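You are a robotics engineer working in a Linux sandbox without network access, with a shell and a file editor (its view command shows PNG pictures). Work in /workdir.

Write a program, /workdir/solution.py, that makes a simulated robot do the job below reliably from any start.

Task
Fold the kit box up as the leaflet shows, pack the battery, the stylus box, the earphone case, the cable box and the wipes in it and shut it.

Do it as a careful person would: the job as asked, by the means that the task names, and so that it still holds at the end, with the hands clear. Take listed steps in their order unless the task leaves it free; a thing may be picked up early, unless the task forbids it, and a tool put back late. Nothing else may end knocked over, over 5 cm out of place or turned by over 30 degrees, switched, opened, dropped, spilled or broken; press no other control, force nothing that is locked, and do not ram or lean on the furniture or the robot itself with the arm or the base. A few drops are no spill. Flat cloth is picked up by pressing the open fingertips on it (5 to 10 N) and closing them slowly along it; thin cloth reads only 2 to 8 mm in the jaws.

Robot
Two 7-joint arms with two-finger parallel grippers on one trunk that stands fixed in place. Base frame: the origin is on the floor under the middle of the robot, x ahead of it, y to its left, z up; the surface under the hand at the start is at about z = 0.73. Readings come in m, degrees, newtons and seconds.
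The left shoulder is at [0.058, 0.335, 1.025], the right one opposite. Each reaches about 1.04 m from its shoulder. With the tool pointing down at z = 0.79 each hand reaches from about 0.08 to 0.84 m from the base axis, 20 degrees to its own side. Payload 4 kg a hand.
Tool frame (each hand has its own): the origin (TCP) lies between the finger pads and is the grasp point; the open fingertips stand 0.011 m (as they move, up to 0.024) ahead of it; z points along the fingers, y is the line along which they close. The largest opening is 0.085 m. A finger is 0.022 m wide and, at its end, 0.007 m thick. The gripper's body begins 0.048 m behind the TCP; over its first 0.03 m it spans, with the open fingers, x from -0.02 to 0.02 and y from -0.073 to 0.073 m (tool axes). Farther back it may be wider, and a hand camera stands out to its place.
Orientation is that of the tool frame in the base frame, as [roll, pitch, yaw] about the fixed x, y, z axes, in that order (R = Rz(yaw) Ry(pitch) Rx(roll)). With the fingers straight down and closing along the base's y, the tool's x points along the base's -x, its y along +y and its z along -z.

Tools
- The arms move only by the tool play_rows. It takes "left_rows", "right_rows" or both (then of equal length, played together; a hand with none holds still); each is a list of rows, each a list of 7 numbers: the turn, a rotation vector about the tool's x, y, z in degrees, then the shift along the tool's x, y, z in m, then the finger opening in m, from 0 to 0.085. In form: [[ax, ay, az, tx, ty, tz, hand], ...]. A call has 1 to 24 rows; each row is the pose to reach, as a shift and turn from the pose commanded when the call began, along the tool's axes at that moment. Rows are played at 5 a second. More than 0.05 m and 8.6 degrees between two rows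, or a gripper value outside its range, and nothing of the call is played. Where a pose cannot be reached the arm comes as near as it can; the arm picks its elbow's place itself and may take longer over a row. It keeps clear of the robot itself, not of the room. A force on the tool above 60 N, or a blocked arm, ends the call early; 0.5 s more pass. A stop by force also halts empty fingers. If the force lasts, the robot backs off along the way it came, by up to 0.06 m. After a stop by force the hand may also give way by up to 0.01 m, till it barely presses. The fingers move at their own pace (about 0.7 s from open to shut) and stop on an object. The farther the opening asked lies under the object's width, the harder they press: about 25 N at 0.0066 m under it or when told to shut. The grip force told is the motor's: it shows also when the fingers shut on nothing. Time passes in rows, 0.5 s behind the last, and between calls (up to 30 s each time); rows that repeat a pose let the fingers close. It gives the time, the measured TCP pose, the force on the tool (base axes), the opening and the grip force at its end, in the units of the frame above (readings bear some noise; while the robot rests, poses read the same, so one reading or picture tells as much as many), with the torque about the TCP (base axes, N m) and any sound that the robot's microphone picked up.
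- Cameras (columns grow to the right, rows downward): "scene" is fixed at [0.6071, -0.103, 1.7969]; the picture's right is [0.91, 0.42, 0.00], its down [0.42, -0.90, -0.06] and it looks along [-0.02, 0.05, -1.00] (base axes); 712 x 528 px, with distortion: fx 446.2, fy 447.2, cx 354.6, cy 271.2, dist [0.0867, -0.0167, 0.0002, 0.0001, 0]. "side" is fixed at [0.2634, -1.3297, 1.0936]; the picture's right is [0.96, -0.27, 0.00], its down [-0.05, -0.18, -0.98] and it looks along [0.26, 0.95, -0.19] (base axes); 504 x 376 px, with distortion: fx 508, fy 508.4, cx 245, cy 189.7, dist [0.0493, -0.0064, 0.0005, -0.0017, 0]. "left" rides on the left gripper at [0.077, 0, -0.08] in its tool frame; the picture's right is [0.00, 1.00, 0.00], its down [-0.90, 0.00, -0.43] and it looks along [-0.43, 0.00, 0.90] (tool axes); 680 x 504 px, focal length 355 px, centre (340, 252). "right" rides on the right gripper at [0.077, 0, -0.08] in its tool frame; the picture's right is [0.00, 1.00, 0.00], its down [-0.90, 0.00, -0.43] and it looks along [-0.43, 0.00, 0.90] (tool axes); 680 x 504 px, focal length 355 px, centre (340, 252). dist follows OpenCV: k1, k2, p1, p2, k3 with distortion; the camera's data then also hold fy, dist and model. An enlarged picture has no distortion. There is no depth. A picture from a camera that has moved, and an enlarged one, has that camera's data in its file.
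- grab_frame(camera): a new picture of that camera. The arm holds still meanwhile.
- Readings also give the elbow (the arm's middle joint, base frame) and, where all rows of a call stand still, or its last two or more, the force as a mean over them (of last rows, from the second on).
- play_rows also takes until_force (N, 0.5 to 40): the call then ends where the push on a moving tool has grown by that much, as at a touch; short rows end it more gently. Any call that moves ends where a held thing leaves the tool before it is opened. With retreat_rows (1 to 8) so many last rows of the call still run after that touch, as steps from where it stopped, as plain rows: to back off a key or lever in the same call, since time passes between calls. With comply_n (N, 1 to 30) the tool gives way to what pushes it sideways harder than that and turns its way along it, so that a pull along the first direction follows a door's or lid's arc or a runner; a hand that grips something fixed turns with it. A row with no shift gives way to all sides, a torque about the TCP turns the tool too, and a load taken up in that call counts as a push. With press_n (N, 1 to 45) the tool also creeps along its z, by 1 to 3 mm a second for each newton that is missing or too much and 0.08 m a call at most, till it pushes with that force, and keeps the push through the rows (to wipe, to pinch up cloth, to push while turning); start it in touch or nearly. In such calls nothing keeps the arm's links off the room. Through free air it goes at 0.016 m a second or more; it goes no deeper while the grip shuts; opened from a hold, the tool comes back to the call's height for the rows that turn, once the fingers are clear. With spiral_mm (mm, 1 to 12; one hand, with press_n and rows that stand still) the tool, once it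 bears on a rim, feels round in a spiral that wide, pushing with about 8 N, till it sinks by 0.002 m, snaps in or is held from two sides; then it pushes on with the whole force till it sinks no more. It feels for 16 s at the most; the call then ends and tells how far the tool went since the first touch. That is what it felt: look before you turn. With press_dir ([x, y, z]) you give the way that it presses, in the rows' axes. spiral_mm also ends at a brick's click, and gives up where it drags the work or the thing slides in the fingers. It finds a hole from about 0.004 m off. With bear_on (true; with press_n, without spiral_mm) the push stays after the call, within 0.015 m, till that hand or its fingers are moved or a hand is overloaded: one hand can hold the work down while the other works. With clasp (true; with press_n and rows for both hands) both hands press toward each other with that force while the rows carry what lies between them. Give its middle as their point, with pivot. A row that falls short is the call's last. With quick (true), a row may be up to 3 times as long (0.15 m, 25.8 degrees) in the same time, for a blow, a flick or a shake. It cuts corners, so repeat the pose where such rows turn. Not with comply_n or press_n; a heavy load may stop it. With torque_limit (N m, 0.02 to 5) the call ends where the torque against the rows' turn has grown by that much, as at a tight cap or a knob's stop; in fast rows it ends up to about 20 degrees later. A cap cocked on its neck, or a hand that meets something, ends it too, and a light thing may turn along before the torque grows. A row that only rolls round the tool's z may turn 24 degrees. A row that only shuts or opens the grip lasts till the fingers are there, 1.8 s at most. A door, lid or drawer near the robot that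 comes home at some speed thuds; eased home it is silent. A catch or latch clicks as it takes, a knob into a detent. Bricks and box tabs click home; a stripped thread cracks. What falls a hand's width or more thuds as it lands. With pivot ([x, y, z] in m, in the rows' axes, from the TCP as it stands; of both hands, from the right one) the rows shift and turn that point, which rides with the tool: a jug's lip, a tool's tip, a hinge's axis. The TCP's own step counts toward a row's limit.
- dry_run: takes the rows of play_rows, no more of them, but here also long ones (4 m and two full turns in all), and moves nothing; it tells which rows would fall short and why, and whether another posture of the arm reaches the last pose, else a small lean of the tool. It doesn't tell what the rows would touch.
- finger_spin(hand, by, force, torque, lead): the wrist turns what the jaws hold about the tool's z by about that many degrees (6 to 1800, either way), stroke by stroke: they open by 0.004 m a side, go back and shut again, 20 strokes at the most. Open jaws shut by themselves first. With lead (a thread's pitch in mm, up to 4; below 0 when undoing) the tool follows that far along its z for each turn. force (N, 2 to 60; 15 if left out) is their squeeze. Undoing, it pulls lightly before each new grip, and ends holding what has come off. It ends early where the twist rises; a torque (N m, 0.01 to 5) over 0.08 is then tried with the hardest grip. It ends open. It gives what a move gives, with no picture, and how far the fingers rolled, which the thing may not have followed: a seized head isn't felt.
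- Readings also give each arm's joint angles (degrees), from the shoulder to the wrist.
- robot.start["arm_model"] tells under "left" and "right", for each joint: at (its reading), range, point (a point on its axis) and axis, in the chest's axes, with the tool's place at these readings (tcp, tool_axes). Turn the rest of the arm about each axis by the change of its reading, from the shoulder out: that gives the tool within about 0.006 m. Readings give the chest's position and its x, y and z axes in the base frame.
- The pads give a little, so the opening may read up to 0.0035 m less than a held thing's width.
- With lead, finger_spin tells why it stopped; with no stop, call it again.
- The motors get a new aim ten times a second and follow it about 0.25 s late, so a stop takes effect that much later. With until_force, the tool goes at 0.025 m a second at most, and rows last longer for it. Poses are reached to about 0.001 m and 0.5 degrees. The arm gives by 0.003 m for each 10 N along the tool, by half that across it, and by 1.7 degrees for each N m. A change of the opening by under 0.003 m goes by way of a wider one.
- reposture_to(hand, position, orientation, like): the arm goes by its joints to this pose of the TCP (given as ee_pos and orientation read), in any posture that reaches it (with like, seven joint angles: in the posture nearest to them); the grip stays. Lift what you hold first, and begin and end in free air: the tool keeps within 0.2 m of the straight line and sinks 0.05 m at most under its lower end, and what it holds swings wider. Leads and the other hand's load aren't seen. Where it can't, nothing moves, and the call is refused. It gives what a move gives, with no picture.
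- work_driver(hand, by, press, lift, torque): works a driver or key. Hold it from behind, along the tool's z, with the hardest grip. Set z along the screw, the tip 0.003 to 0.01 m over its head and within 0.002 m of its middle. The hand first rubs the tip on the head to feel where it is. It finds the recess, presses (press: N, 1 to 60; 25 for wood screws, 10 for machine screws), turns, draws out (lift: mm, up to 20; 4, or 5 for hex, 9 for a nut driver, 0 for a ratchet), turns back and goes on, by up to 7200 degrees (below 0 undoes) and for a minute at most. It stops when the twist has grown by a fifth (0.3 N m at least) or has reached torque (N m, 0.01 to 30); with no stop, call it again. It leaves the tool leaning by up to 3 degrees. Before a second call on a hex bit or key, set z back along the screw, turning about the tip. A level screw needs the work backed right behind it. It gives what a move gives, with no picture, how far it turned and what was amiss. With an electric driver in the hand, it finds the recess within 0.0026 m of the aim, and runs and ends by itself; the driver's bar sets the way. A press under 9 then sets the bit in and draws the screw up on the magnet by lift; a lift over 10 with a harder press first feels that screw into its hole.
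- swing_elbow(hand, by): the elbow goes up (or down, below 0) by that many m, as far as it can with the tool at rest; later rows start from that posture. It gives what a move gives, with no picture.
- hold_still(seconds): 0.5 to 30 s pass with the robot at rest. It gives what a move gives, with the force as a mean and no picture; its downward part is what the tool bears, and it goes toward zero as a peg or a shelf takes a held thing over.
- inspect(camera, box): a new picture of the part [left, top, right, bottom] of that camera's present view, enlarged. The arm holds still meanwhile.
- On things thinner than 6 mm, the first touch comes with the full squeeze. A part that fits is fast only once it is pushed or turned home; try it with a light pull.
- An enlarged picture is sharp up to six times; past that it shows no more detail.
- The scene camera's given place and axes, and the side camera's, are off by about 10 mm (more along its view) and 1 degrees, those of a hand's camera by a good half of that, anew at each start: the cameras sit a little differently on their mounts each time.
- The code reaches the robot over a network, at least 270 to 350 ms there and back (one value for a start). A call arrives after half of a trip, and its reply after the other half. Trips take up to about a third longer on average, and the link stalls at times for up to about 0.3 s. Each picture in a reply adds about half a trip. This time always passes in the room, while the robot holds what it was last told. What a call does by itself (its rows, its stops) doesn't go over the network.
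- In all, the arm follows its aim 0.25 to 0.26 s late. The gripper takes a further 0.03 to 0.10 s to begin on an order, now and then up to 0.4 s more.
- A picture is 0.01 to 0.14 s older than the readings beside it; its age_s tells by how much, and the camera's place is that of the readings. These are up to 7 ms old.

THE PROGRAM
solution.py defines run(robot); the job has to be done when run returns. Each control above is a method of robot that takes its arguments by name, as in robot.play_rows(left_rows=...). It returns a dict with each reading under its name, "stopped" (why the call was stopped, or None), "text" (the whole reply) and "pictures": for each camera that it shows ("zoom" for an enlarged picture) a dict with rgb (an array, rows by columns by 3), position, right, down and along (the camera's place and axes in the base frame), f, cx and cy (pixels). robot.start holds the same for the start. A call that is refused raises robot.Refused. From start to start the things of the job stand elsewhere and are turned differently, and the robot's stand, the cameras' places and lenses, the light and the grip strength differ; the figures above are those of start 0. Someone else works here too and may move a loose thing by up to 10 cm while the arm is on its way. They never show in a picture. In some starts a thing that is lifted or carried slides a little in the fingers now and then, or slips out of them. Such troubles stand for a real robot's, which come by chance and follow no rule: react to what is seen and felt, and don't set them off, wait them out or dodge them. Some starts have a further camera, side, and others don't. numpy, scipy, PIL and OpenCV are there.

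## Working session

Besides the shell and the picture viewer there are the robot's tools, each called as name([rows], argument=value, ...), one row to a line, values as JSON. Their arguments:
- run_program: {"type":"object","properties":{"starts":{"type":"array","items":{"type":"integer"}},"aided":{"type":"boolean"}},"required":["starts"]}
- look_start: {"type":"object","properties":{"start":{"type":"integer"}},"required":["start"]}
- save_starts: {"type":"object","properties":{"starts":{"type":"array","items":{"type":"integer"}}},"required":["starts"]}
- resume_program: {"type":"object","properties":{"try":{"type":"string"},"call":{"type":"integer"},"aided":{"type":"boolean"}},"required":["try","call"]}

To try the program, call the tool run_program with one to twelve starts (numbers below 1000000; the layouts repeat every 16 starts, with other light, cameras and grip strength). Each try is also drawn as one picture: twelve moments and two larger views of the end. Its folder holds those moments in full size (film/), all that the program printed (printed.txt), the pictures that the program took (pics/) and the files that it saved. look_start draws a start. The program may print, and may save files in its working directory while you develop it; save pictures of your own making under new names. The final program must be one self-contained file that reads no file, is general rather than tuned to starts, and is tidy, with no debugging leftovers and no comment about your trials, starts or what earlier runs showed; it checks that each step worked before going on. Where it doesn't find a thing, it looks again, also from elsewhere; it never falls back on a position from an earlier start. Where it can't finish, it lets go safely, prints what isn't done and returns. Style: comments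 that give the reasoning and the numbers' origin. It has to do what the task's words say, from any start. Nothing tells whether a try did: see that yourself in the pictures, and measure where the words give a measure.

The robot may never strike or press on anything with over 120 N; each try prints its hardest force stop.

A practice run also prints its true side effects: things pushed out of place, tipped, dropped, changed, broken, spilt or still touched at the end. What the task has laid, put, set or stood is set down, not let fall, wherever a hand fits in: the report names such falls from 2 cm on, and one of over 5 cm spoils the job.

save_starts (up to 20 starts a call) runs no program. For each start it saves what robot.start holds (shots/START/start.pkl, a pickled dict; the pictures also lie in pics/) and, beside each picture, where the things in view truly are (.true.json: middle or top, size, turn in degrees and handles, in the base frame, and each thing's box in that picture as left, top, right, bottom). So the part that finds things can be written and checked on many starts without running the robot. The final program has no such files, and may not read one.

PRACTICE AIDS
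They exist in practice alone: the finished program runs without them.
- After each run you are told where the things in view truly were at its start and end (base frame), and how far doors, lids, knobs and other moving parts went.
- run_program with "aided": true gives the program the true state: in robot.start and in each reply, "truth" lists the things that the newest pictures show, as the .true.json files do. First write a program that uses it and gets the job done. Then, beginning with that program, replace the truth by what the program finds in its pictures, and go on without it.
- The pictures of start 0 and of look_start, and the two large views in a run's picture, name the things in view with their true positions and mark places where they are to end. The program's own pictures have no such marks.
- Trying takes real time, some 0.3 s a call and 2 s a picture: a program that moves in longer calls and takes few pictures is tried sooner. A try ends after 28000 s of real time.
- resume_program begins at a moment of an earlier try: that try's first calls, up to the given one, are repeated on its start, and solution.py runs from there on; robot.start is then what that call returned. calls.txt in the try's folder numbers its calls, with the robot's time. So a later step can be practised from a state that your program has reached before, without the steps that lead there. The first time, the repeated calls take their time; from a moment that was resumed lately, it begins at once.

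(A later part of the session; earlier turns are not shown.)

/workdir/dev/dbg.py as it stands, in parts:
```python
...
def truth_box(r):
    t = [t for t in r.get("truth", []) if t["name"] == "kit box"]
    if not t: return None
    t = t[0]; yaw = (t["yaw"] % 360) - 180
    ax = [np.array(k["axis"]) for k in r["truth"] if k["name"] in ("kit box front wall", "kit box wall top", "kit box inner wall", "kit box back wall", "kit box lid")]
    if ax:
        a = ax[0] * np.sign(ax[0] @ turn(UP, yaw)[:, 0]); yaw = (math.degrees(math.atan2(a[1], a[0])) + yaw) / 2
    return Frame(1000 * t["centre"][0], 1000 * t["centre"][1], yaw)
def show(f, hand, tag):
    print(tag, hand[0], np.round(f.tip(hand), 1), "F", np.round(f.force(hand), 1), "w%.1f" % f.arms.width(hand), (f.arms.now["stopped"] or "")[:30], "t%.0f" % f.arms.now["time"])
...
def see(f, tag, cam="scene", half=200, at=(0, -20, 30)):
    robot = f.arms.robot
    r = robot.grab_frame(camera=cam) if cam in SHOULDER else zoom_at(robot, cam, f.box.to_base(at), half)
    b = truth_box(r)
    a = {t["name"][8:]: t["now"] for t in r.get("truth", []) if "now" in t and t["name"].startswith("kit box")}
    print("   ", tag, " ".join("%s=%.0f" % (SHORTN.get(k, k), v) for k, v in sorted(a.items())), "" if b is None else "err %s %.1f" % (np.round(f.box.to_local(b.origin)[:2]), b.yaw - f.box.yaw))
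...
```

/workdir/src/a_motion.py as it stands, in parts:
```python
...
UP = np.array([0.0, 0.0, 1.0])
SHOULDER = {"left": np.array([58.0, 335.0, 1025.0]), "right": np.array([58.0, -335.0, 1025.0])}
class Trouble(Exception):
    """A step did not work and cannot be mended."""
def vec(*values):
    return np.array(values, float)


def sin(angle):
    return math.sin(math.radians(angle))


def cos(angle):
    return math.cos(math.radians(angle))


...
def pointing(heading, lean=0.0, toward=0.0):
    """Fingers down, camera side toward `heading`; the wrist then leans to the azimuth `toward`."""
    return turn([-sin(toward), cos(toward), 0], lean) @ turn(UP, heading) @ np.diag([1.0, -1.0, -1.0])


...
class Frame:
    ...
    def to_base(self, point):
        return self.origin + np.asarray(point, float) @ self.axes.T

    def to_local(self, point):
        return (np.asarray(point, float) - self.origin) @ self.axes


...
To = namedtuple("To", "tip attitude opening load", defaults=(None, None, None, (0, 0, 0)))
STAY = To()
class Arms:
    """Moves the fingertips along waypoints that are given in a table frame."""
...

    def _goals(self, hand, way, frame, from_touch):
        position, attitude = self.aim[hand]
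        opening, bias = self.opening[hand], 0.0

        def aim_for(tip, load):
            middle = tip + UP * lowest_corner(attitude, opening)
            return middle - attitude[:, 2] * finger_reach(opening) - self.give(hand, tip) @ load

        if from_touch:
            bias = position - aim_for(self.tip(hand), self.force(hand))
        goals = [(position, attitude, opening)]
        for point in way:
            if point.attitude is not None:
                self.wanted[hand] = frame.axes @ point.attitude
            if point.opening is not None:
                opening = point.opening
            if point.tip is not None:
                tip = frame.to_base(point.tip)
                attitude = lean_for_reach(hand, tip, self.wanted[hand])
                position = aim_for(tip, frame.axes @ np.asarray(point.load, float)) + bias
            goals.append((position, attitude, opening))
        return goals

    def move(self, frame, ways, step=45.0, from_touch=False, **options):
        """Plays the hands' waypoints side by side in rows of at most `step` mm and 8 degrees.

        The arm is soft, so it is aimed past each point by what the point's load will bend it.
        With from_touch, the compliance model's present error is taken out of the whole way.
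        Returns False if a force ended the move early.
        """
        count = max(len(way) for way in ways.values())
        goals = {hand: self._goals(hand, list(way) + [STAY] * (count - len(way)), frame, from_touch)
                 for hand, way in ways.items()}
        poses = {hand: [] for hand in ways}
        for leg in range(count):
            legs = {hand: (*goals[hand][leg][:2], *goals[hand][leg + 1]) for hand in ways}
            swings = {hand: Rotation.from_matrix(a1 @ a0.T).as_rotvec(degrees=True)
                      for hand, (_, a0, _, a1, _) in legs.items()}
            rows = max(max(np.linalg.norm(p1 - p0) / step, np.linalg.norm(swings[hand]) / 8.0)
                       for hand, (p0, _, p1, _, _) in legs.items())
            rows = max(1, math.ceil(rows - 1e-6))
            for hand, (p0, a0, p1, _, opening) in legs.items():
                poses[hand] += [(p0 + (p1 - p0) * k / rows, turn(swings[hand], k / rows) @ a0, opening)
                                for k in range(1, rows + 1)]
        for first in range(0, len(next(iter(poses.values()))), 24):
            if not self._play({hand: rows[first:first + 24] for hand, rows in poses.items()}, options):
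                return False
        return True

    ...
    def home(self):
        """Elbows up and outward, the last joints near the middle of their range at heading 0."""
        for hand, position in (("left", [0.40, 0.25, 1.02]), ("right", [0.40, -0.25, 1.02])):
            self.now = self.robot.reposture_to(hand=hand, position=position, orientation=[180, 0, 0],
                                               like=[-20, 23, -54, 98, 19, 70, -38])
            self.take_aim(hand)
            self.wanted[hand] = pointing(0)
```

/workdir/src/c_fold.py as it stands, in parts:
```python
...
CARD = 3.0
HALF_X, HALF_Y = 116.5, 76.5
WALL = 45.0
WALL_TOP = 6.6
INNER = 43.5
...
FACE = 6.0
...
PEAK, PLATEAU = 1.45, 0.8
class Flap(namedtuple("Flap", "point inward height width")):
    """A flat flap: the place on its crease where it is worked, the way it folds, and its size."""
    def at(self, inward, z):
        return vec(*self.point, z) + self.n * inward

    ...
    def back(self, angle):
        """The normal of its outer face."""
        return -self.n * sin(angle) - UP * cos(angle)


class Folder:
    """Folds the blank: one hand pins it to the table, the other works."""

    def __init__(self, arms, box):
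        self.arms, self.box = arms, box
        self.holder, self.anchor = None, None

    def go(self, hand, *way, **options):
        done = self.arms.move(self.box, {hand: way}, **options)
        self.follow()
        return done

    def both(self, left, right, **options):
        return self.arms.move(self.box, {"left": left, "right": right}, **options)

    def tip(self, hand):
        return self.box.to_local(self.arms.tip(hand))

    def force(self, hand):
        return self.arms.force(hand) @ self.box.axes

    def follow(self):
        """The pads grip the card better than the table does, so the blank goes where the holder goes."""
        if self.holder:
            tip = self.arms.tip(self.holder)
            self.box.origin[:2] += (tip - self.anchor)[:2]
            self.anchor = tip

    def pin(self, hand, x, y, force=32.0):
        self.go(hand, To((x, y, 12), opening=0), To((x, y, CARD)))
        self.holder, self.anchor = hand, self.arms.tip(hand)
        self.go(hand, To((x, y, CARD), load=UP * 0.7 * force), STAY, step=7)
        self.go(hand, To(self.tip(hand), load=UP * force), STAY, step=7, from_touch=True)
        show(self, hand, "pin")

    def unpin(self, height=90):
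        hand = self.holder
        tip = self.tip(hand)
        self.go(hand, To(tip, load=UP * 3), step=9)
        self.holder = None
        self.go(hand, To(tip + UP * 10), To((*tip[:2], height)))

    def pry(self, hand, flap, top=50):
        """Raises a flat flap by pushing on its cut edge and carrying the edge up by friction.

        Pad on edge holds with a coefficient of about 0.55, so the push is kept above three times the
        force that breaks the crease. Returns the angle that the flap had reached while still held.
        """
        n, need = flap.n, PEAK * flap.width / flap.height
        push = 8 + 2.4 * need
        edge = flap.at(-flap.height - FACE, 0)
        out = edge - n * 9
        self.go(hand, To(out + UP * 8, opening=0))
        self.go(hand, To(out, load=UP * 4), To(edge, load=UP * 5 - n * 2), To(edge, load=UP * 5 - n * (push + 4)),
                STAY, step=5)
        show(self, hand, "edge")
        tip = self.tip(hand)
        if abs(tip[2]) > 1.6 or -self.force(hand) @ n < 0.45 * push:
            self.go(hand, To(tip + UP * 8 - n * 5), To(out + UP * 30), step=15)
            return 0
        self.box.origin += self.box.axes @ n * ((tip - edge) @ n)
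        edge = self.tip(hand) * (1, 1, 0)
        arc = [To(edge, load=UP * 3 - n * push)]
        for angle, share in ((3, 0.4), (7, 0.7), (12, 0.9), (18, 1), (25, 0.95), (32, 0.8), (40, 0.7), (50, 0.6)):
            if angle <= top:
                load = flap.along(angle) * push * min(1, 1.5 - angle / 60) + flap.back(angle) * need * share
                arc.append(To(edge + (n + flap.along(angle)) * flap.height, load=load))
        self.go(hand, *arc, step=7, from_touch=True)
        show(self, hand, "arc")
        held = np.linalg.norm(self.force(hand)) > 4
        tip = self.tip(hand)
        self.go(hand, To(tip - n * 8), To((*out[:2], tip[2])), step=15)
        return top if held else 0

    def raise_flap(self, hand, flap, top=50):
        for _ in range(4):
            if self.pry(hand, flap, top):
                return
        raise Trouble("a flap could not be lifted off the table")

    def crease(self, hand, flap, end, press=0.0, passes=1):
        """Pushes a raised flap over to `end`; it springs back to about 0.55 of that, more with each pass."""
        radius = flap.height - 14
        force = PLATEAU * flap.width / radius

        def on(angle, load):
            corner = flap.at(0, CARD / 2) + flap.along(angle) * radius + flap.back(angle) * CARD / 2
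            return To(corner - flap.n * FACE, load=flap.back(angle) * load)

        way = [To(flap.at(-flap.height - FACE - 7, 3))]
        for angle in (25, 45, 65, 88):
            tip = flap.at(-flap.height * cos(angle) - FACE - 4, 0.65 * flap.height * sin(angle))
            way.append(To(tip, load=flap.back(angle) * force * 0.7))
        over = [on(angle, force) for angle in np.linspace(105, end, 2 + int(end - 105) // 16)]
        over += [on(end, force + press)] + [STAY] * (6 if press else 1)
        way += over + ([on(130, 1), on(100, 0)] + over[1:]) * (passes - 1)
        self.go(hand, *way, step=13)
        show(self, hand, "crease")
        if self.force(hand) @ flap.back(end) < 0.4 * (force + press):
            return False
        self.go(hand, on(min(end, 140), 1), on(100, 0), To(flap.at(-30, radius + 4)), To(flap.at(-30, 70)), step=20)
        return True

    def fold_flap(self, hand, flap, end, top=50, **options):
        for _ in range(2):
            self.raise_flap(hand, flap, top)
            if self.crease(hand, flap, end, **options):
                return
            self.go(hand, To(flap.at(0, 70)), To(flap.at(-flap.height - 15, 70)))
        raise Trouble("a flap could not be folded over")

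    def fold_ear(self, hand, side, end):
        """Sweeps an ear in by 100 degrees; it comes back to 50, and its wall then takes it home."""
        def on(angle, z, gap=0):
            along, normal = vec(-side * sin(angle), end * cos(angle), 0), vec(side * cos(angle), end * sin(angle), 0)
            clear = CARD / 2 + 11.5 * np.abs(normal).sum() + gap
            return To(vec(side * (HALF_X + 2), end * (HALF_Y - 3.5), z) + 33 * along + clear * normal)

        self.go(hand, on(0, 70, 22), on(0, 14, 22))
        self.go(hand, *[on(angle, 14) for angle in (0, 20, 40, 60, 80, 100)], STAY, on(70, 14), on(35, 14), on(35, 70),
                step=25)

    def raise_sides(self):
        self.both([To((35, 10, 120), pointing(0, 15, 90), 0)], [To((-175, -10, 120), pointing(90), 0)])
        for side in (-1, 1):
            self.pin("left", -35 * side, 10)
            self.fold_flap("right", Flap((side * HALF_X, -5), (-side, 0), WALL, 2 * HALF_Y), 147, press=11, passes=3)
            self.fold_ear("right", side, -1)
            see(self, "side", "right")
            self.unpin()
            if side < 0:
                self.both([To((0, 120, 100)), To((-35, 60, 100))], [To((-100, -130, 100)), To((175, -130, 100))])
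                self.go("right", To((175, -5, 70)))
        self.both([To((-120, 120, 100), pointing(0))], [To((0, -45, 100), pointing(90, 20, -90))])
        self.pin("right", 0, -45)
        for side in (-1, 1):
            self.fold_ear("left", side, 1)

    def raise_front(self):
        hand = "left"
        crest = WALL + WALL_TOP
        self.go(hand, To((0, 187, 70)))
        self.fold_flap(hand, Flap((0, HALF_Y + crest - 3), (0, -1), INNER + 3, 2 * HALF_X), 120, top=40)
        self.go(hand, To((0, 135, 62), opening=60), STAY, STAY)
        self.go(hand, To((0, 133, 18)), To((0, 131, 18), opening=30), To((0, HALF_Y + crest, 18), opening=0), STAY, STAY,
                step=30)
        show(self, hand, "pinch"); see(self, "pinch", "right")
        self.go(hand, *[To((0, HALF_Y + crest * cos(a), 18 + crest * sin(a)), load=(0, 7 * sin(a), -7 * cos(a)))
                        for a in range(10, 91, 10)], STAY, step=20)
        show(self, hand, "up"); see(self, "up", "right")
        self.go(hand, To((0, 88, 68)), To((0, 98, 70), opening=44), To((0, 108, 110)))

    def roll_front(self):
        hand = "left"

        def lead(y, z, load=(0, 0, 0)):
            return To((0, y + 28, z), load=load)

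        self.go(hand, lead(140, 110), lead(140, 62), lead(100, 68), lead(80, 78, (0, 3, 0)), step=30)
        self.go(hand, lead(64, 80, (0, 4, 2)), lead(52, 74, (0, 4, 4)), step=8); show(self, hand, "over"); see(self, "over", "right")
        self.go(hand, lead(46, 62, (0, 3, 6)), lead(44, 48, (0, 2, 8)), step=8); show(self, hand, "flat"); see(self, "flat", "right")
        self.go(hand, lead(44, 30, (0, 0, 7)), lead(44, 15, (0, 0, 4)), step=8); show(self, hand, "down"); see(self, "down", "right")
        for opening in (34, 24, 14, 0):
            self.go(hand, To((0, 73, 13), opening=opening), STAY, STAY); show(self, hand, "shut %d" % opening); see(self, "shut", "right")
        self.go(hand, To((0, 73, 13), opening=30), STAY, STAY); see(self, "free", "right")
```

View /workdir/shots/14/pics/000_side.png

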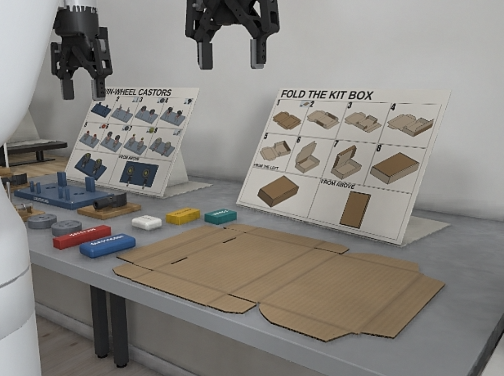

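```bash
cd /workdir; python3 - <<'E'
s=open('src/a_motion.py').read()
s=s.replace("def move(self, frame, ways, step=45.0, from_touch=False, **options):","def move(self, frame, ways, step=45.0, touching=(), **options):")
s=s.replace("frame, from_touch)\n                 for hand","frame, hand in touching)\n                 for hand")
s=s.replace("With from_touch, the compliance model's present error is taken out of the whole way.","For the hands in `touching`, the compliance model's present error is taken out of the whole way.")
open('src/a_motion.py','w').write(s)
s=open('src/c_fold.py').read()
a=s.index("class Folder:")
s=s[:a]+'''class Folder:
    """Folds the blank: one hand pins it to the table, the other works."""

    def __init__(self, arms, box, table_edge):
        self.arms, self.box, self.table_edge = arms, box, table_edge
        self.holder, self.anchor, self.pressure = None, None, 0.0

    def go(self, hand, *way, touching=False, **options):
        """Moves one hand. The holder renews its pressure and leans against the worker's push meanwhile."""
        ways, in_touch = {hand: way}, [hand] if touching else []
        if self.holder not in (None, hand):
            tip = self.tip(self.holder)
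            ways[self.holder] = [STAY if point.tip is None else To(tip, load=self.brace(point.load)) for point in way]
            in_touch.append(self.holder)
        done = self.arms.move(self.box, ways, touching=in_touch, **options)
        self.follow()
        return done

    def brace(self, load):
        """Pad on card holds 0.5 of the pressure and card on table 0.38; each takes about half the push."""
        push = -0.55 * np.asarray(load, float) * (1, 1, 0)
        return UP * self.pressure + push * min(1.0, 0.42 * self.pressure / max(np.linalg.norm(push), 1e-6))

    def both(self, left, right, **options):
        return self.arms.move(self.box, {"left": left, "right": right}, **options)

    def tip(self, hand):
        return self.box.to_local(self.arms.tip(hand))

    def force(self, hand):
        return self.arms.force(hand) @ self.box.axes

    def follow(self):
        """The pads grip the card better than the table does, so the blank goes where the holder goes."""
        if self.holder:
            tip = self.arms.tip(self.holder)
            self.box.origin[:2] += (tip - self.anchor)[:2]
            self.anchor = tip

    def leaning(self, hand, x, y, toward, least=15):
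        """An attitude that bears on both pads and leans as far as it takes to reach the point."""
        for lean in range(least, 50):
            attitude = pointing(toward - 180, lean, toward)
            wrist = self.box.to_base((x, y, 40)) - 333 * self.box.axes @ attitude[:, 2]
            if np.linalg.norm(wrist - SHOULDER[hand]) < 700:
                break
        return attitude

    def pin(self, hand, x, y, force, attitude=None):
        self.go(hand, To((x, y, 70), attitude, 0), To((x, y, 12)), To((x, y, CARD)))
        self.holder, self.anchor = hand, self.arms.tip(hand)
        self.go(hand, To((x, y, CARD), load=UP * 0.7 * force), STAY, step=7)
        self.pressure = force
        show(self, hand, "pin")

    def unpin(self, height=80):
        hand = self.holder
        tip = self.tip(hand)
        self.go(hand, To(tip, load=UP * 3), step=9, touching=True)
        self.holder = None
        self.go(hand, To(tip + UP * 10), To((*tip[:2], height)))

    def drag(self, distance):
        """The holder slides the blank away from the robot (toward it, below 0)."""
        if abs(distance) > 3:
            hand, shift = self.holder, vec(distance, 0, 0) @ self.box.axes
            tip = self.tip(hand)
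            rub = -5.5 * shift / abs(distance)
            self.go(hand, To(tip, load=UP * 14), To(tip + shift, load=UP * 14 + rub), To(tip + shift, load=UP * 14),
                    step=8, touching=True)
            show(self, hand, "drag %.0f" % distance)

    def pry(self, hand, flap):
        """Raises a flat flap by pushing on its cut edge and carrying the edge up by friction.

        Pad on edge holds half of the push, so the push is kept near three times the force that breaks
        the crease. Returns False if the fingertips did not find the edge.
        """
        n, need = flap.n, PEAK * flap.width / flap.height
        push = 6 + 2.1 * need
        self.pressure = push / 0.88 + need + 3
        edge = flap.at(-flap.height - FACE, 0)
        out = edge - n * 8
        self.go(hand, To(out + UP * 70, opening=0), To(out + UP * 8))
        self.go(hand, To(out, load=UP * 4), To(edge, load=UP * 5 - n * 2), To(edge, load=UP * 5 - n * push), STAY, step=5)
        show(self, hand, "edge")
        tip = self.tip(hand)
        if tip[2] > 1.6 or -self.force(hand) @ n < 0.4 * push:
            self.go(hand, To(tip + UP * 8 - n * 5), To(out + UP * 30), step=15)
            return False
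        self.box.origin += self.box.axes @ n * ((tip - edge) @ n)
        edge = self.tip(hand)
        arc = [To(edge, load=UP * 2 - n * push)]
        for angle, share in ((3, 0.4), (7, 0.7), (12, 0.9), (18, 1), (25, 0.95), (33, 0.8), (42, 0.7), (51, 0.6), (60, 0.6)):
            load = flap.along(angle) * push * min(1, 1.5 - angle / 65) + flap.back(angle) * need * share
            arc.append(To(edge + (n + flap.along(angle)) * flap.height, load=load))
        self.go(hand, *arc, step=8, touching=True)
        show(self, hand, "arc")
        tip = self.tip(hand)
        self.go(hand, To(tip - n * 8), To((*(out - n * 5)[:2], tip[2])), step=15)
        return True

    def crease(self, hand, flap, end, press, passes):
        """Pushes a raised flap over to `end`; it springs back to about 0.55 of that, more with each pass."""
        radius = flap.height - 14
        force = PLATEAU * flap.width / radius

        def on(angle, load):
            corner = flap.at(0, CARD / 2) + flap.along(angle) * radius + flap.back(angle) * CARD / 2
            return To(corner - flap.n * FACE, load=flap.back(angle) * load)

        way = [To(flap.at(-flap.height - 19, 25)), To(flap.at(-flap.height - 19, 2))]
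        for angle in (25, 45, 65, 88):
            tip = flap.at(-flap.height * cos(angle) - 10, 2.5 + 0.75 * flap.height * (sin(angle) - sin(25)))
            way.append(To(tip, load=flap.back(angle) * force * 0.6 * (angle > 25)))
        over = [on(angle, force) for angle in np.linspace(105, end, 2 + int(end - 105) // 16)]
        over += [on(end, force + press)] + [STAY] * 3
        self.go(hand, *way, *over, step=14)
        show(self, hand, "crease")
        folded = self.force(hand) @ flap.back(end) > 0.4 * (force + press)
        again = ([on(min(end - 15, 140), 1), on(105, 0)] + over[1:]) * (passes - 1) * int(folded)
        self.go(hand, *again, on(min(end - 15, 140), 1), on(100, 0), To(flap.at(-28, radius + 6)), To(flap.at(-28, 70)), step=16)
        return folded

    def fold_flap(self, hand, flap, end, press=0.0, passes=1, aside=(0, 0)):
        moved = flap._replace(point=vec(*flap.point) + aside)
        for _ in range(4):
            if self.pry(hand, flap) and self.crease(hand, moved, end, press, passes):
                return
        raise Trouble("a flap could not be folded up")

    def fold_ear(self, hand, side, end, z):
        """Sweeps an ear right round to its side wall, from where it springs back to square."""
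        def on(angle, height=z, gap=0):
            along, normal = vec(-side * sin(angle), end * cos(angle), 0), vec(side * cos(angle), end * sin(angle), 0)
            clear = CARD / 2 + 11.5 * np.abs(normal).sum() + gap
            return To(vec(side * (HALF_X + 3), end * (HALF_Y - 3.5), height) + 35 * along + clear * normal)

        self.go(hand, on(0, 70, 18), on(0, z, 18))
        self.go(hand, *[on(angle) for angle in (0, 22, 44, 66, 88, 110, 130, 150, 165, 178)], STAY, STAY,
                on(150), on(120), on(90), on(70), on(70, 70), step=25)

    def raise_sides(self):
        for side in (-1, 1):
            x = -40 * side
            attitude = self.leaning("left", x, 0, 90)
            if side < 0:
                self.both([To((x, 0, 100), attitude, 0)], [To((-175, 0, 100), pointing(90), 0)])
            else:
                self.both([To((0, 110, 100)), To((x, 60, 100), attitude)], [To((-90, -130, 100)), To((150, -130, 100))])
            self.pin("left", x, 0, 22, attitude)
            if side < 0:
                self.drag(max(0, self.table_edge + 18 - self.box.to_base((-HALF_X - WALL, 0, 0))[0]))
            else:
                self.drag(min(0, self.table_edge + 178 - self.box.origin[0]))
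            self.fold_flap("right", Flap((side * HALF_X, 0), (-side, 0), WALL, 2 * HALF_Y), 147, press=11, passes=3)
            see(self, "side", "right")
            self.fold_ear("right", side, -1, 26)
            see(self, "ear", "right")
            self.unpin()
        self.both([To((-120, 130, 100), pointing(0))], [To((0, -50, 100), pointing(90, 22, -90))])
        self.pin("right", 0, -50, 15)
        for side in (-1, 1):
            self.fold_ear("left", side, 1, 18)

    def raise_front(self):
        hand = "left"
        crest = WALL + WALL_TOP
        self.fold_flap(hand, Flap((0, HALF_Y + crest - 3), (0, -1), INNER + 3, 2 * HALF_X), 122)
        self.go(hand, To((0, 135, 66), opening=60), STAY, STAY)
        self.go(hand, To((0, 133, 18)), To((0, 131, 18), opening=30), To((0, HALF_Y + crest, 18), opening=0), STAY, STAY,
                step=30)
        show(self, hand, "pinch"); see(self, "pinch", "right")
        self.go(hand, *[To((0, HALF_Y + crest * cos(a), 18 + crest * sin(a)), load=(0, 7 * sin(a), -7 * cos(a)))
                        for a in range(10, 91, 10)], STAY, step=20)
        show(self, hand, "up"); see(self, "up", "right")
        self.go(hand, To((0, 88, 68)), To((0, 98, 70), opening=44), To((0, 108, 110)))

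    def roll_front(self):
        hand = "left"

        def lead(y, z, load=(0, 0, 0)):
            return To((0, y + 28, z), load=load)

        self.go(hand, lead(140, 110), lead(140, 62), lead(100, 68), lead(80, 78, (0, 3, 0)), step=30)
        self.go(hand, lead(62, 78, (0, 4, 2)), lead(50, 70, (0, 4, 4)), step=8); show(self, hand, "over"); see(self, "over", "right")
        self.go(hand, lead(43, 60, (0, 3, 6)), lead(41, 48, (0, 2, 8)), step=8); show(self, hand, "flat"); see(self, "flat", "right")
        self.go(hand, lead(41, 30, (0, 0, 7)), lead(42, 15, (0, 0, 4)), step=8); show(self, hand, "down"); see(self, "down", "right")
        for opening in (34, 22, 0):
            self.go(hand, To((0, 73, 13), opening=opening), STAY, STAY); show(self, hand, "shut %d" % opening); see(self, "shut", "right")
        self.go(hand, To((0, 73, 13), opening=30), STAY, STAY); see(self, "free", "right")
'''
open('src/c_fold.py','w').write(s)
E
cat >> dev/dbg.py <<'E'
def truth_edge(r):
    for t in r["truth"]:
        if t["name"] == "castor body": return 1000 * t["centre"][0] - 225
        if t["name"] == "body rest": return 1000 * t["centre"][0] - 231
E
cat > dev/e6.py <<'E'
def job(robot):
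    arms = Arms(robot); f = Folder(arms, truth_box(robot.start), truth_edge(robot.start))
    arms.home()
    f.raise_sides(); f.raise_front(); f.roll_front()
E
dev/mk e6
```

```text
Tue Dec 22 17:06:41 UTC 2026
```

run_program(starts=[6,12,3], aided=true)

```text
start 6: the program ran to its end; ended at 166 s after 69 calls; force stops 0; side effects: kit box is still touched; kit box front is still touched; kit box roll is still touched; kit box inner is still touched; picture: runs/020_start6/film.png
truly, at the start (base frame, m): kit box middle [0.478, -0.038, 0.731], turned 174.0 degrees; battery middle [0.391, 0.168, 0.739], turned -89.0 degrees; kit box inside top [0.478, -0.039, 0.733], turned 174.0 degrees; stylus box middle [0.393, 0.27, 0.738], turned -86.0 degrees; earphone case middle [0.516, 0.198, 0.739], turned -140.0 degrees; cable box middle [0.5, 0.298, 0.739], turned 143.0 degrees; wipes middle [0.6, 0.227, 0.738], turned -164.0 degrees; castor body middle [0.524, 0.417, 0.757], turned -90.0 degrees; body rest middle [0.53, 0.418, 0.745], turned -90.0 degrees; grey castor wheel middle [0.383, 0.358, 0.739], turned -90.0 degrees; grey castor wheel middle [0.383, 0.442, 0.739], turned -90.0 degrees; castor stem middle [0.383, 0.515, 0.758], turned -90.0 degrees; kit box back wall middle [0.469, -0.137, 0.731], turned to -0.0 degrees (shut 90.0, open 0.0); kit box left side middle [0.617, -0.051, 0.731], turned to 0.0 degrees (shut 90.0, open 0.0); kit box left back ear middle [0.607, -0.149, 0.731], turned to 0.0 degrees (shut 90.0, open 0.0); brake disc middle [0.367, 0.558, 0.752], turned -90.0 degrees
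truly, at the end (base frame, m): kit box middle [0.478, -0.04, 0.731], turned 174.0 degrees; battery middle [0.391, 0.168, 0.739], turned -89.0 degrees; kit box inside top [0.478, -0.042, 0.733], turned 174.0 degrees; stylus box middle [0.393, 0.27, 0.738], turned -86.0 degrees; earphone case middle [0.516, 0.198, 0.739], turned -140.0 degrees; cable box middle [0.5, 0.298, 0.739], turned 143.0 degrees; wipes middle [0.6, 0.227, 0.738], turned -164.0 degrees; kit box front wall middle [0.486, 0.042, 0.754], turned to 76.3 degrees (shut 90.0, open 0.0); kit box inner wall middle [0.484, 0.025, 0.784], turned to 84.6 degrees (shut 90.0, open 0.0); kit box wall top middle [0.486, 0.047, 0.779], turned to 14.0 degrees (shut 90.0, open 0.0); kit box back wall middle [0.468, -0.139, 0.731], turned to 0.2 degrees (shut 90.0, open 0.0); kit box right front ear middle [0.392, 0.044, 0.759], turned to 86.0 degrees (shut 90.0, open 0.0); kit box left front ear middle [0.578, 0.026, 0.759], turned to 86.0 degrees (shut 90.0, open 0.0); kit box right back ear middle [0.375, -0.106, 0.758], turned to 85.1 degrees (shut 90.0, open 0.0); kit box left back ear middle [0.566, -0.125, 0.758], turned to 83.1 degrees (shut 90.0, open 0.0); kit box right side middle [0.357, -0.028, 0.754], turned to 78.3 degrees (shut 90.0, open 0.0)
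truly, parts that move: kit box back wall turns from 90 (shut) to 0 (open) degrees: -0 at the start, -0 to 1.5 on the way, 0.2 at the end; kit box left side turns from 90 (shut) to 0 (open) degrees: 0 at the start, 0 to 145.2 on the way, 69.7 at the end; kit box left back ear turns from 90 (shut) to 0 (open) degrees: 0 at the start, -23 to 83.2 on the way, 83.1 at the end; kit box front wall turns from 90 (shut) to 0 (open) degrees: -0 at the start, -0.1 to 91.6 on the way, 76.3 at the end; kit box inner wall turns from 90 (shut) to 0 (open) degrees: 0 at the start, -4.9 to 108.5 on the way, 84.6 at the end; kit box left front ear turns from 90 (shut) to 0 (open) degrees: -0 at the start, -23 to 96.6 on the way, 86 at the end; kit box lid turns from 90 (shut) to 0 (open) degrees: 0 at the start, -0.4 to 0 on the way, -0.4 at the end; kit box right lid wing turns from 90 (shut) to 0 (open) degrees: 0 at the start, 0 to 0.1 on the way, 0.1 at the end

start 12: the program ran to its end; ended at 147 s after 54 calls; force stops 0; side effects: kit box is still touched; picture: runs/020_start12/film.png
truly, at the start (base frame, m): kit box middle [0.6, -0.242, 0.731], turned -177.0 degrees; battery middle [0.477, -0.01, 0.739], turned -114.0 degrees; kit box inside top [0.6, -0.243, 0.733], turned -177.0 degrees; stylus box middle [0.503, 0.081, 0.738], turned 108.0 degrees; earphone case middle [0.752, -0.057, 0.739], turned -101.0 degrees; cable box middle [0.63, 0.084, 0.739], turned 135.0 degrees; wipes middle [0.746, 0.072, 0.738], turned 4.0 degrees; grey castor wheel middle [0.483, 0.158, 0.739], turned -90.0 degrees; castor body middle [0.624, 0.218, 0.757], turned -90.0 degrees; grey castor wheel middle [0.483, 0.242, 0.739], turned -90.0 degrees; body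 rest middle [0.63, 0.218, 0.745], turned -90.0 degrees; castor stem middle [0.483, 0.315, 0.758], turned -90.0 degrees; kit box right side middle [0.461, -0.249, 0.731], turned to 0.0 degrees (shut 90.0, open 0.0); kit box right back ear middle [0.467, -0.348, 0.731], turned to 0.0 degrees (shut 90.0, open 0.0); brake disc middle [0.467, 0.358, 0.752], turned -90.0 degrees; kit box right front ear middle [0.456, -0.147, 0.731], turned to -0.0 degrees (shut 90.0, open 0.0)
truly, at the end (base frame, m): kit box middle [0.565, -0.27, 0.731], turned -179.0 degrees; battery middle [0.477, -0.01, 0.739], turned -114.0 degrees; kit box inside top [0.565, -0.272, 0.733], turned -179.0 degrees; stylus box middle [0.503, 0.081, 0.738], turned 108.0 degrees; earphone case middle [0.752, -0.057, 0.739], turned -101.0 degrees; cable box middle [0.63, 0.084, 0.739], turned 135.0 degrees; wipes middle [0.746, 0.072, 0.738], turned 4.0 degrees; kit box back wall middle [0.566, -0.37, 0.731], turned to 0.1 degrees (shut 90.0, open 0.0); kit box inner wall middle [0.563, -0.12, 0.733], turned to 1.3 degrees (shut 90.0, open 0.0); kit box left side middle [0.685, -0.269, 0.754], turned to 81.0 degrees (shut 90.0, open 0.0); kit box wall top middle [0.563, -0.145, 0.732], turned to 1.3 degrees (shut 90.0, open 0.0); kit box left back ear middle [0.686, -0.368, 0.754], turned to 1.4 degrees (shut 90.0, open 0.0); kit box front wall middle [0.564, -0.171, 0.732], turned to 0.0 degrees (shut 90.0, open 0.0); kit box right back ear middle [0.455, -0.347, 0.765], turned to 84.7 degrees (shut 90.0, open 0.0); kit box left front ear middle [0.663, -0.177, 0.757], turned to 47.5 degrees (shut 90.0, open 0.0); kit box right side middle [0.434, -0.272, 0.749], turned to 51.4 degrees (shut 90.0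, open 0.0)
truly, parts that move: kit box right side turns from 90 (shut) to 0 (open) degrees: 0 at the start, 0 to 144.5 on the way, 51.4 at the end; kit box right back ear turns from 90 (shut) to 0 (open) degrees: 0 at the start, -21.6 to 85.6 on the way, 84.7 at the end; kit box right front ear turns from 90 (shut) to 0 (open) degrees: -0 at the start, -21.7 to -0 on the way, -5.1 at the end; kit box front wall turns from 90 (shut) to 0 (open) degrees: -0 at the start, -0 to 0.6 on the way, 0 at the end; kit box left side turns from 90 (shut) to 0 (open) degrees: 0 at the start, 0 to 144.7 on the way, 81 at the end; kit box wall top turns from 90 (shut) to 0 (open) degrees: -0 at the start, -0 to 1.3 on the way, 1.3 at the end; kit box back wall turns from 90 (shut) to 0 (open) degrees: -0 at the start, -0 to 0.2 on the way, 0.1 at the end; kit box left front ear turns from 90 (shut) to 0 (open) degrees: -0 at the start, -21.9 to 47.5 on the way, 47.5 at the end

start 3: the program ran to its end; ended at 49 s after 17 calls; force stops 0; side effects: kit box is still touched; picture: runs/020_start3/film.png
truly, at the start (base frame, m): kit box middle [0.402, -0.209, 0.731], turned -166.0 degrees; battery middle [0.549, 0.173, 0.739], turned -103.0 degrees; kit box inside top [0.403, -0.211, 0.733], turned -166.0 degrees; stylus box middle [0.253, 0.014, 0.738], turned -166.0 degrees; earphone case middle [0.331, 0.02, 0.739], turned 11.0 degrees; cable box middle [0.418, 0.169, 0.739], turned -90.0 degrees; wipes middle [0.529, 0.039, 0.738], turned 27.0 degrees; castor body middle [0.424, 0.268, 0.757], turned -90.0 degrees; body rest middle [0.43, 0.268, 0.745], turned -90.0 degrees; kit box left back ear middle [0.561, -0.271, 0.731], turned to 0.0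 degrees (shut 90.0, open 0.0); kit box left side middle [0.537, -0.175, 0.731], turned to 0.0 degrees (shut 90.0, open 0.0); kit box back wall middle [0.426, -0.306, 0.731], turned to -0.0 degrees (shut 90.0, open 0.0); leaflet middle [0.715, -0.159, 0.863], turned -93.0 degrees; kit box left lid wing middle [0.575, -0.368, 0.731], turned to 0.0 degrees (shut 90.0, open 0.0); kit box lid middle [0.449, -0.397, 0.731], turned to 0.0 degrees (shut 90.0, open 0.0); kit box left front ear middle [0.512, -0.077, 0.731], turned to -0.0 degrees (shut 90.0, open 0.0)
truly, at the end (base frame, m): kit box middle [0.402, -0.209, 0.731], turned -166.0 degrees; battery middle [0.549, 0.173, 0.739], turned -103.0 degrees; kit box inside top [0.403, -0.211, 0.733], turned -166.0 degrees; stylus box middle [0.253, 0.014, 0.738], turned -166.0 degrees; earphone case middle [0.331, 0.02, 0.739], turned 11.0 degrees; cable box middle [0.418, 0.169, 0.739], turned -90.0 degrees; wipes middle [0.529, 0.039, 0.738], turned 27.0 degrees; kit box right side middle [0.267, -0.243, 0.731], turned to 0.0 degrees (shut 90.0, open 0.0); kit box left side middle [0.537, -0.175, 0.731], turned to 0.1 degrees (shut 90.0, open 0.0); kit box front wall middle [0.378, -0.113, 0.731], turned to 0.0 degrees (shut 90.0, open 0.0); kit box back wall middle [0.426, -0.306, 0.731], turned to 0.0 degrees (shut 90.0, open 0.0); kit box right front ear middle [0.242, -0.145, 0.732], turned to 0.1 degrees (shut 90.0, open 0.0); kit box right back ear middle [0.291, -0.339, 0.732], turned to 0.1 degrees (shut 90.0, open 0.0); kit box wall top middle [0.372, -0.088, 0.732], turned to -0.0 degrees (shut 90.0, open 0.0); kit box left front ear middle [0.512, -0.077, 0.732], turned to 0.0 degrees (shut 90.0, open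 0.0); kit box left back ear middle [0.561, -0.271, 0.732], turned to 0.0 degrees (shut 90.0, open 0.0)
truly, parts that move: kit box left back ear turns from 90 (shut) to 0 (open) degrees: 0 at the start, 0 to 0 on the way, 0 at the end; kit box left side turns from 90 (shut) to 0 (open) degrees: 0 at the start, 0 to 0.1 on the way, 0.1 at the end; kit box back wall turns from 90 (shut) to 0 (open) degrees: -0 at the start, -0 to -0 on the way, 0 at the end; kit box left lid wing turns from 90 (shut) to 0 (open) degrees: 0 at the start, 0 to 0 on the way, 0 at the end; kit box lid turns from 90 (shut) to 0 (open) degrees: 0 at the start, 0 to 0 on the way, 0 at the end; kit box left front ear turns from 90 (shut) to 0 (open) degrees: -0 at the start, -0 to -0 on the way, 0 at the end; kit box right side turns from 90 (shut) to 0 (open) degrees: 0 at the start, 0 to 0 on the way, 0 at the end; kit box front wall turns from 90 (shut) to 0 (open) degrees: -0 at the start, -0 to -0 on the way, 0 at the end
```

```bash
cd /workdir; dev/last
```

```text
== runs/020_start12
pin l [40.9  1.2  2.5] F [-0.4 -0.8  8.5] w0.0  t26
edge r [-165.2    0.1   -0.1] F [-13.1   1.3   2.5] w0.0  t30
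arc r [-147.7    0.5   37.2] F [-9.5 -1.8  5.9] w0.0  t33
crease r [-98.1  -0.3  19. ] F [-8.9 -0.8 11.7] w0.0  t39
    side RBE=-8 RFE=-8 RS=80 err [-2. -1.] -0.1
    ear RBE=86 RS=66 err [-0. -1.] 1.8
pin l [-39.7  -0.3   2.5] F [ 0.6 -1.8  9.3] w0.0  t66
drag -31 l [-39.7  -0.3   2.4] F [ 2.1  1.3 14.2] w0.0  t68
edge r [172.3  -1.6   0. ] F [21.2 -1.5  0.9] w0.0  t73
arc r [146.   -2.3  39. ] F [ 8.1 -0.9  4.4] w0.0  t76
crease r [97.9 -0.3 19.6] F [9.8 1.1 9.7] w0.0  t83
    side LBE=-9 LFE=-9 LS=81 RBE=85 RFE=-8 RS=66 err [ 3. -3.] 1.8
    ear FW=1 LBE=1 LS=81 RBE=85 RFE=-6 RS=72 err [-2.  2.] 2.9
pin r [  0.6 -51.2   2.4] F [-0.3  0.  12. ] w0.0  t108
edge l [ -2.8 163.7   0. ] F [0.9 0.8 1.9] w0.0  t128
edge l [ -1.9 163.    0.1] F [-0.5 -0.4  0. ] w0.0  t134
edge l [ -3.6 163.3  -0. ] F [-0.  -0.5 -0.2] w0.0  t140
edge l [ -2.6 163.   -0.1] F [-0.2  0.1  2.8] w0.0  t145
TROUBLE a flap could not be folded up
== runs/020_start3
pin l [41.5 -0.3  2.2] F [ 1.6  0.9 15.9] w0.0  t26
edge r [-158.9   -0.2    1.9] F [-1.6 -0.   2.2] w0.0  t30
edge r [-159.4    0.3    1.7] F [-1.6 -0.4  5.1] w0.0  t36
edge r [-159.7    0.5    2. ] F [-2.3 -0.1  4. ] w0.0  t42
edge r [-159.5    0.6    1.9] F [-1.9 -0.8  4.6] w0.0  t47
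TROUBLE a flap could not be folded up
== runs/020_start6
pin l [38.4 -1.   2.4] F [-1.2  2.1 14.1] w0.0  t23
edge r [-164.9   -1.3   -0.2] F [-16.7   1.1   7.5] w0.0  t27
arc r [-149.3   -1.1   36.3] F [-8.6 -1.3  3.9] w0.0  t30
crease r [-99.4  -2.   17. ] F [-9.6 -0.4 15. ] w0.0  t36
    side RBE=-10 RFE=-10 RS=81 err [-2. -1.] 0.0
    ear RBE=85 RS=70 err [-1. -1.] 0.8
pin l [-41.3   0.4   2.4] F [-1.   1.6 18.9] w0.0  t60
drag -6 l [-41.3   0.4   2.5] F [ 2.1  0.2 12.8] w0.0  t61
edge r [166.9  -1.5  -0.3] F [16.   2.5  7.6] w0.0  t66
arc r [145.6  -1.9  38.4] F [ 8.2 -0.4  5.8] w0.0  t69
crease r [98.1 -1.5 18.6] F [12.   0.  11.2] w0.0  t75
    side LBE=-10 LFE=-10 LS=81 RBE=85 RFE=-10 RS=70 err [ 2. -1.] 1.1
    ear LBE=83 LS=69 RBE=85 RFE=-10 RS=70 err [ 1. -1.] 0.8
pin r [  0.7 -51.2   2.4] F [ 0.1 -1.9 15.2] w0.0  t99
edge l [ -1.2 174.5  -0.1] F [-0.4 17.5  4.7] w0.0  t119
arc l [ -0.8 154.6  39.5] F [ 0.7 10.9 10.9] w0.0  t121
crease l [ -0.4 116.9  29.7] F [-0.4  7.6  2. ] w0.0  t128
pinch l [ -0.6 129.9  19. ] F [0.6 2.9 2. ] w3.2  t133
    pinch FW=6 IW=75 LBE=83 LFE=86 RBE=85 RFE=87 WT=9 err [2. 2.] 0.8
up l [-0.  75.1 67.8] F [ 0.7  4.6 -2.4] w3.2  t136
    up BW=2 FW=92 IW=-5 LBE=83 LFE=93 RBE=85 RFE=93 WT=3 err [1. 2.] 0.8
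over l [-0.3 75.  68.9] F [0.4 1.8 2.7] w44.1  t142
    over FW=89 IW=53 LBE=83 LFE=97 RBE=85 RFE=98 WT=11 err [2. 2.] 0.8
flat l [-0.7 66.9 48.4] F [ 1.3 -1.3  7. ] w49.0  t145
    flat FW=79 IW=77 LBE=83 LFE=88 RBE=85 RFE=91 RS=75 WT=13 err [2. 2.] 0.8
STOP stopped in row 5 (left hand): the held thing left the tool; the commanded pose is now the measured one
down l [ 0.  69.  30.5] F [ 0.6 -0.9  4. ] w51.5 stopped in row 5 (left hand):  t147
    down FW=79 IW=76 LBE=83 LFE=87 RBE=85 RFE=87 RS=77 WT=14 err [ 2. -0.] 0.0
shut 34 l [ 0.5 70.6 17.9] F [ 0.4 -1.6  7.3] w51.5  t149
    shut FW=78 IW=81 LBE=83 LFE=86 RBE=85 RFE=86 RS=77 WT=14 err [ 1. -0.] 0.0
shut 22 l [ 0.3 70.6 17.8] F [ 2.2 -3.1  6.6] w51.0  t151
    shut FW=77 IW=82 LBE=83 LFE=86 RBE=85 RFE=86 RS=78 WT=14 err [ 1. -0.] 0.0
shut 0 l [ 0.2 71.2 17.6] F [-0.3 -1.1  5.8] w50.2  t158
    shut FW=76 IW=83 LBE=83 LFE=86 RBE=85 RFE=86 RS=78 WT=14 err [ 1. -0.] 0.0
    free FW=76 IW=85 LBE=83 LFE=86 RBE=85 RFE=86 RS=78 WT=14 err [ 1. -0.] 0.0
```

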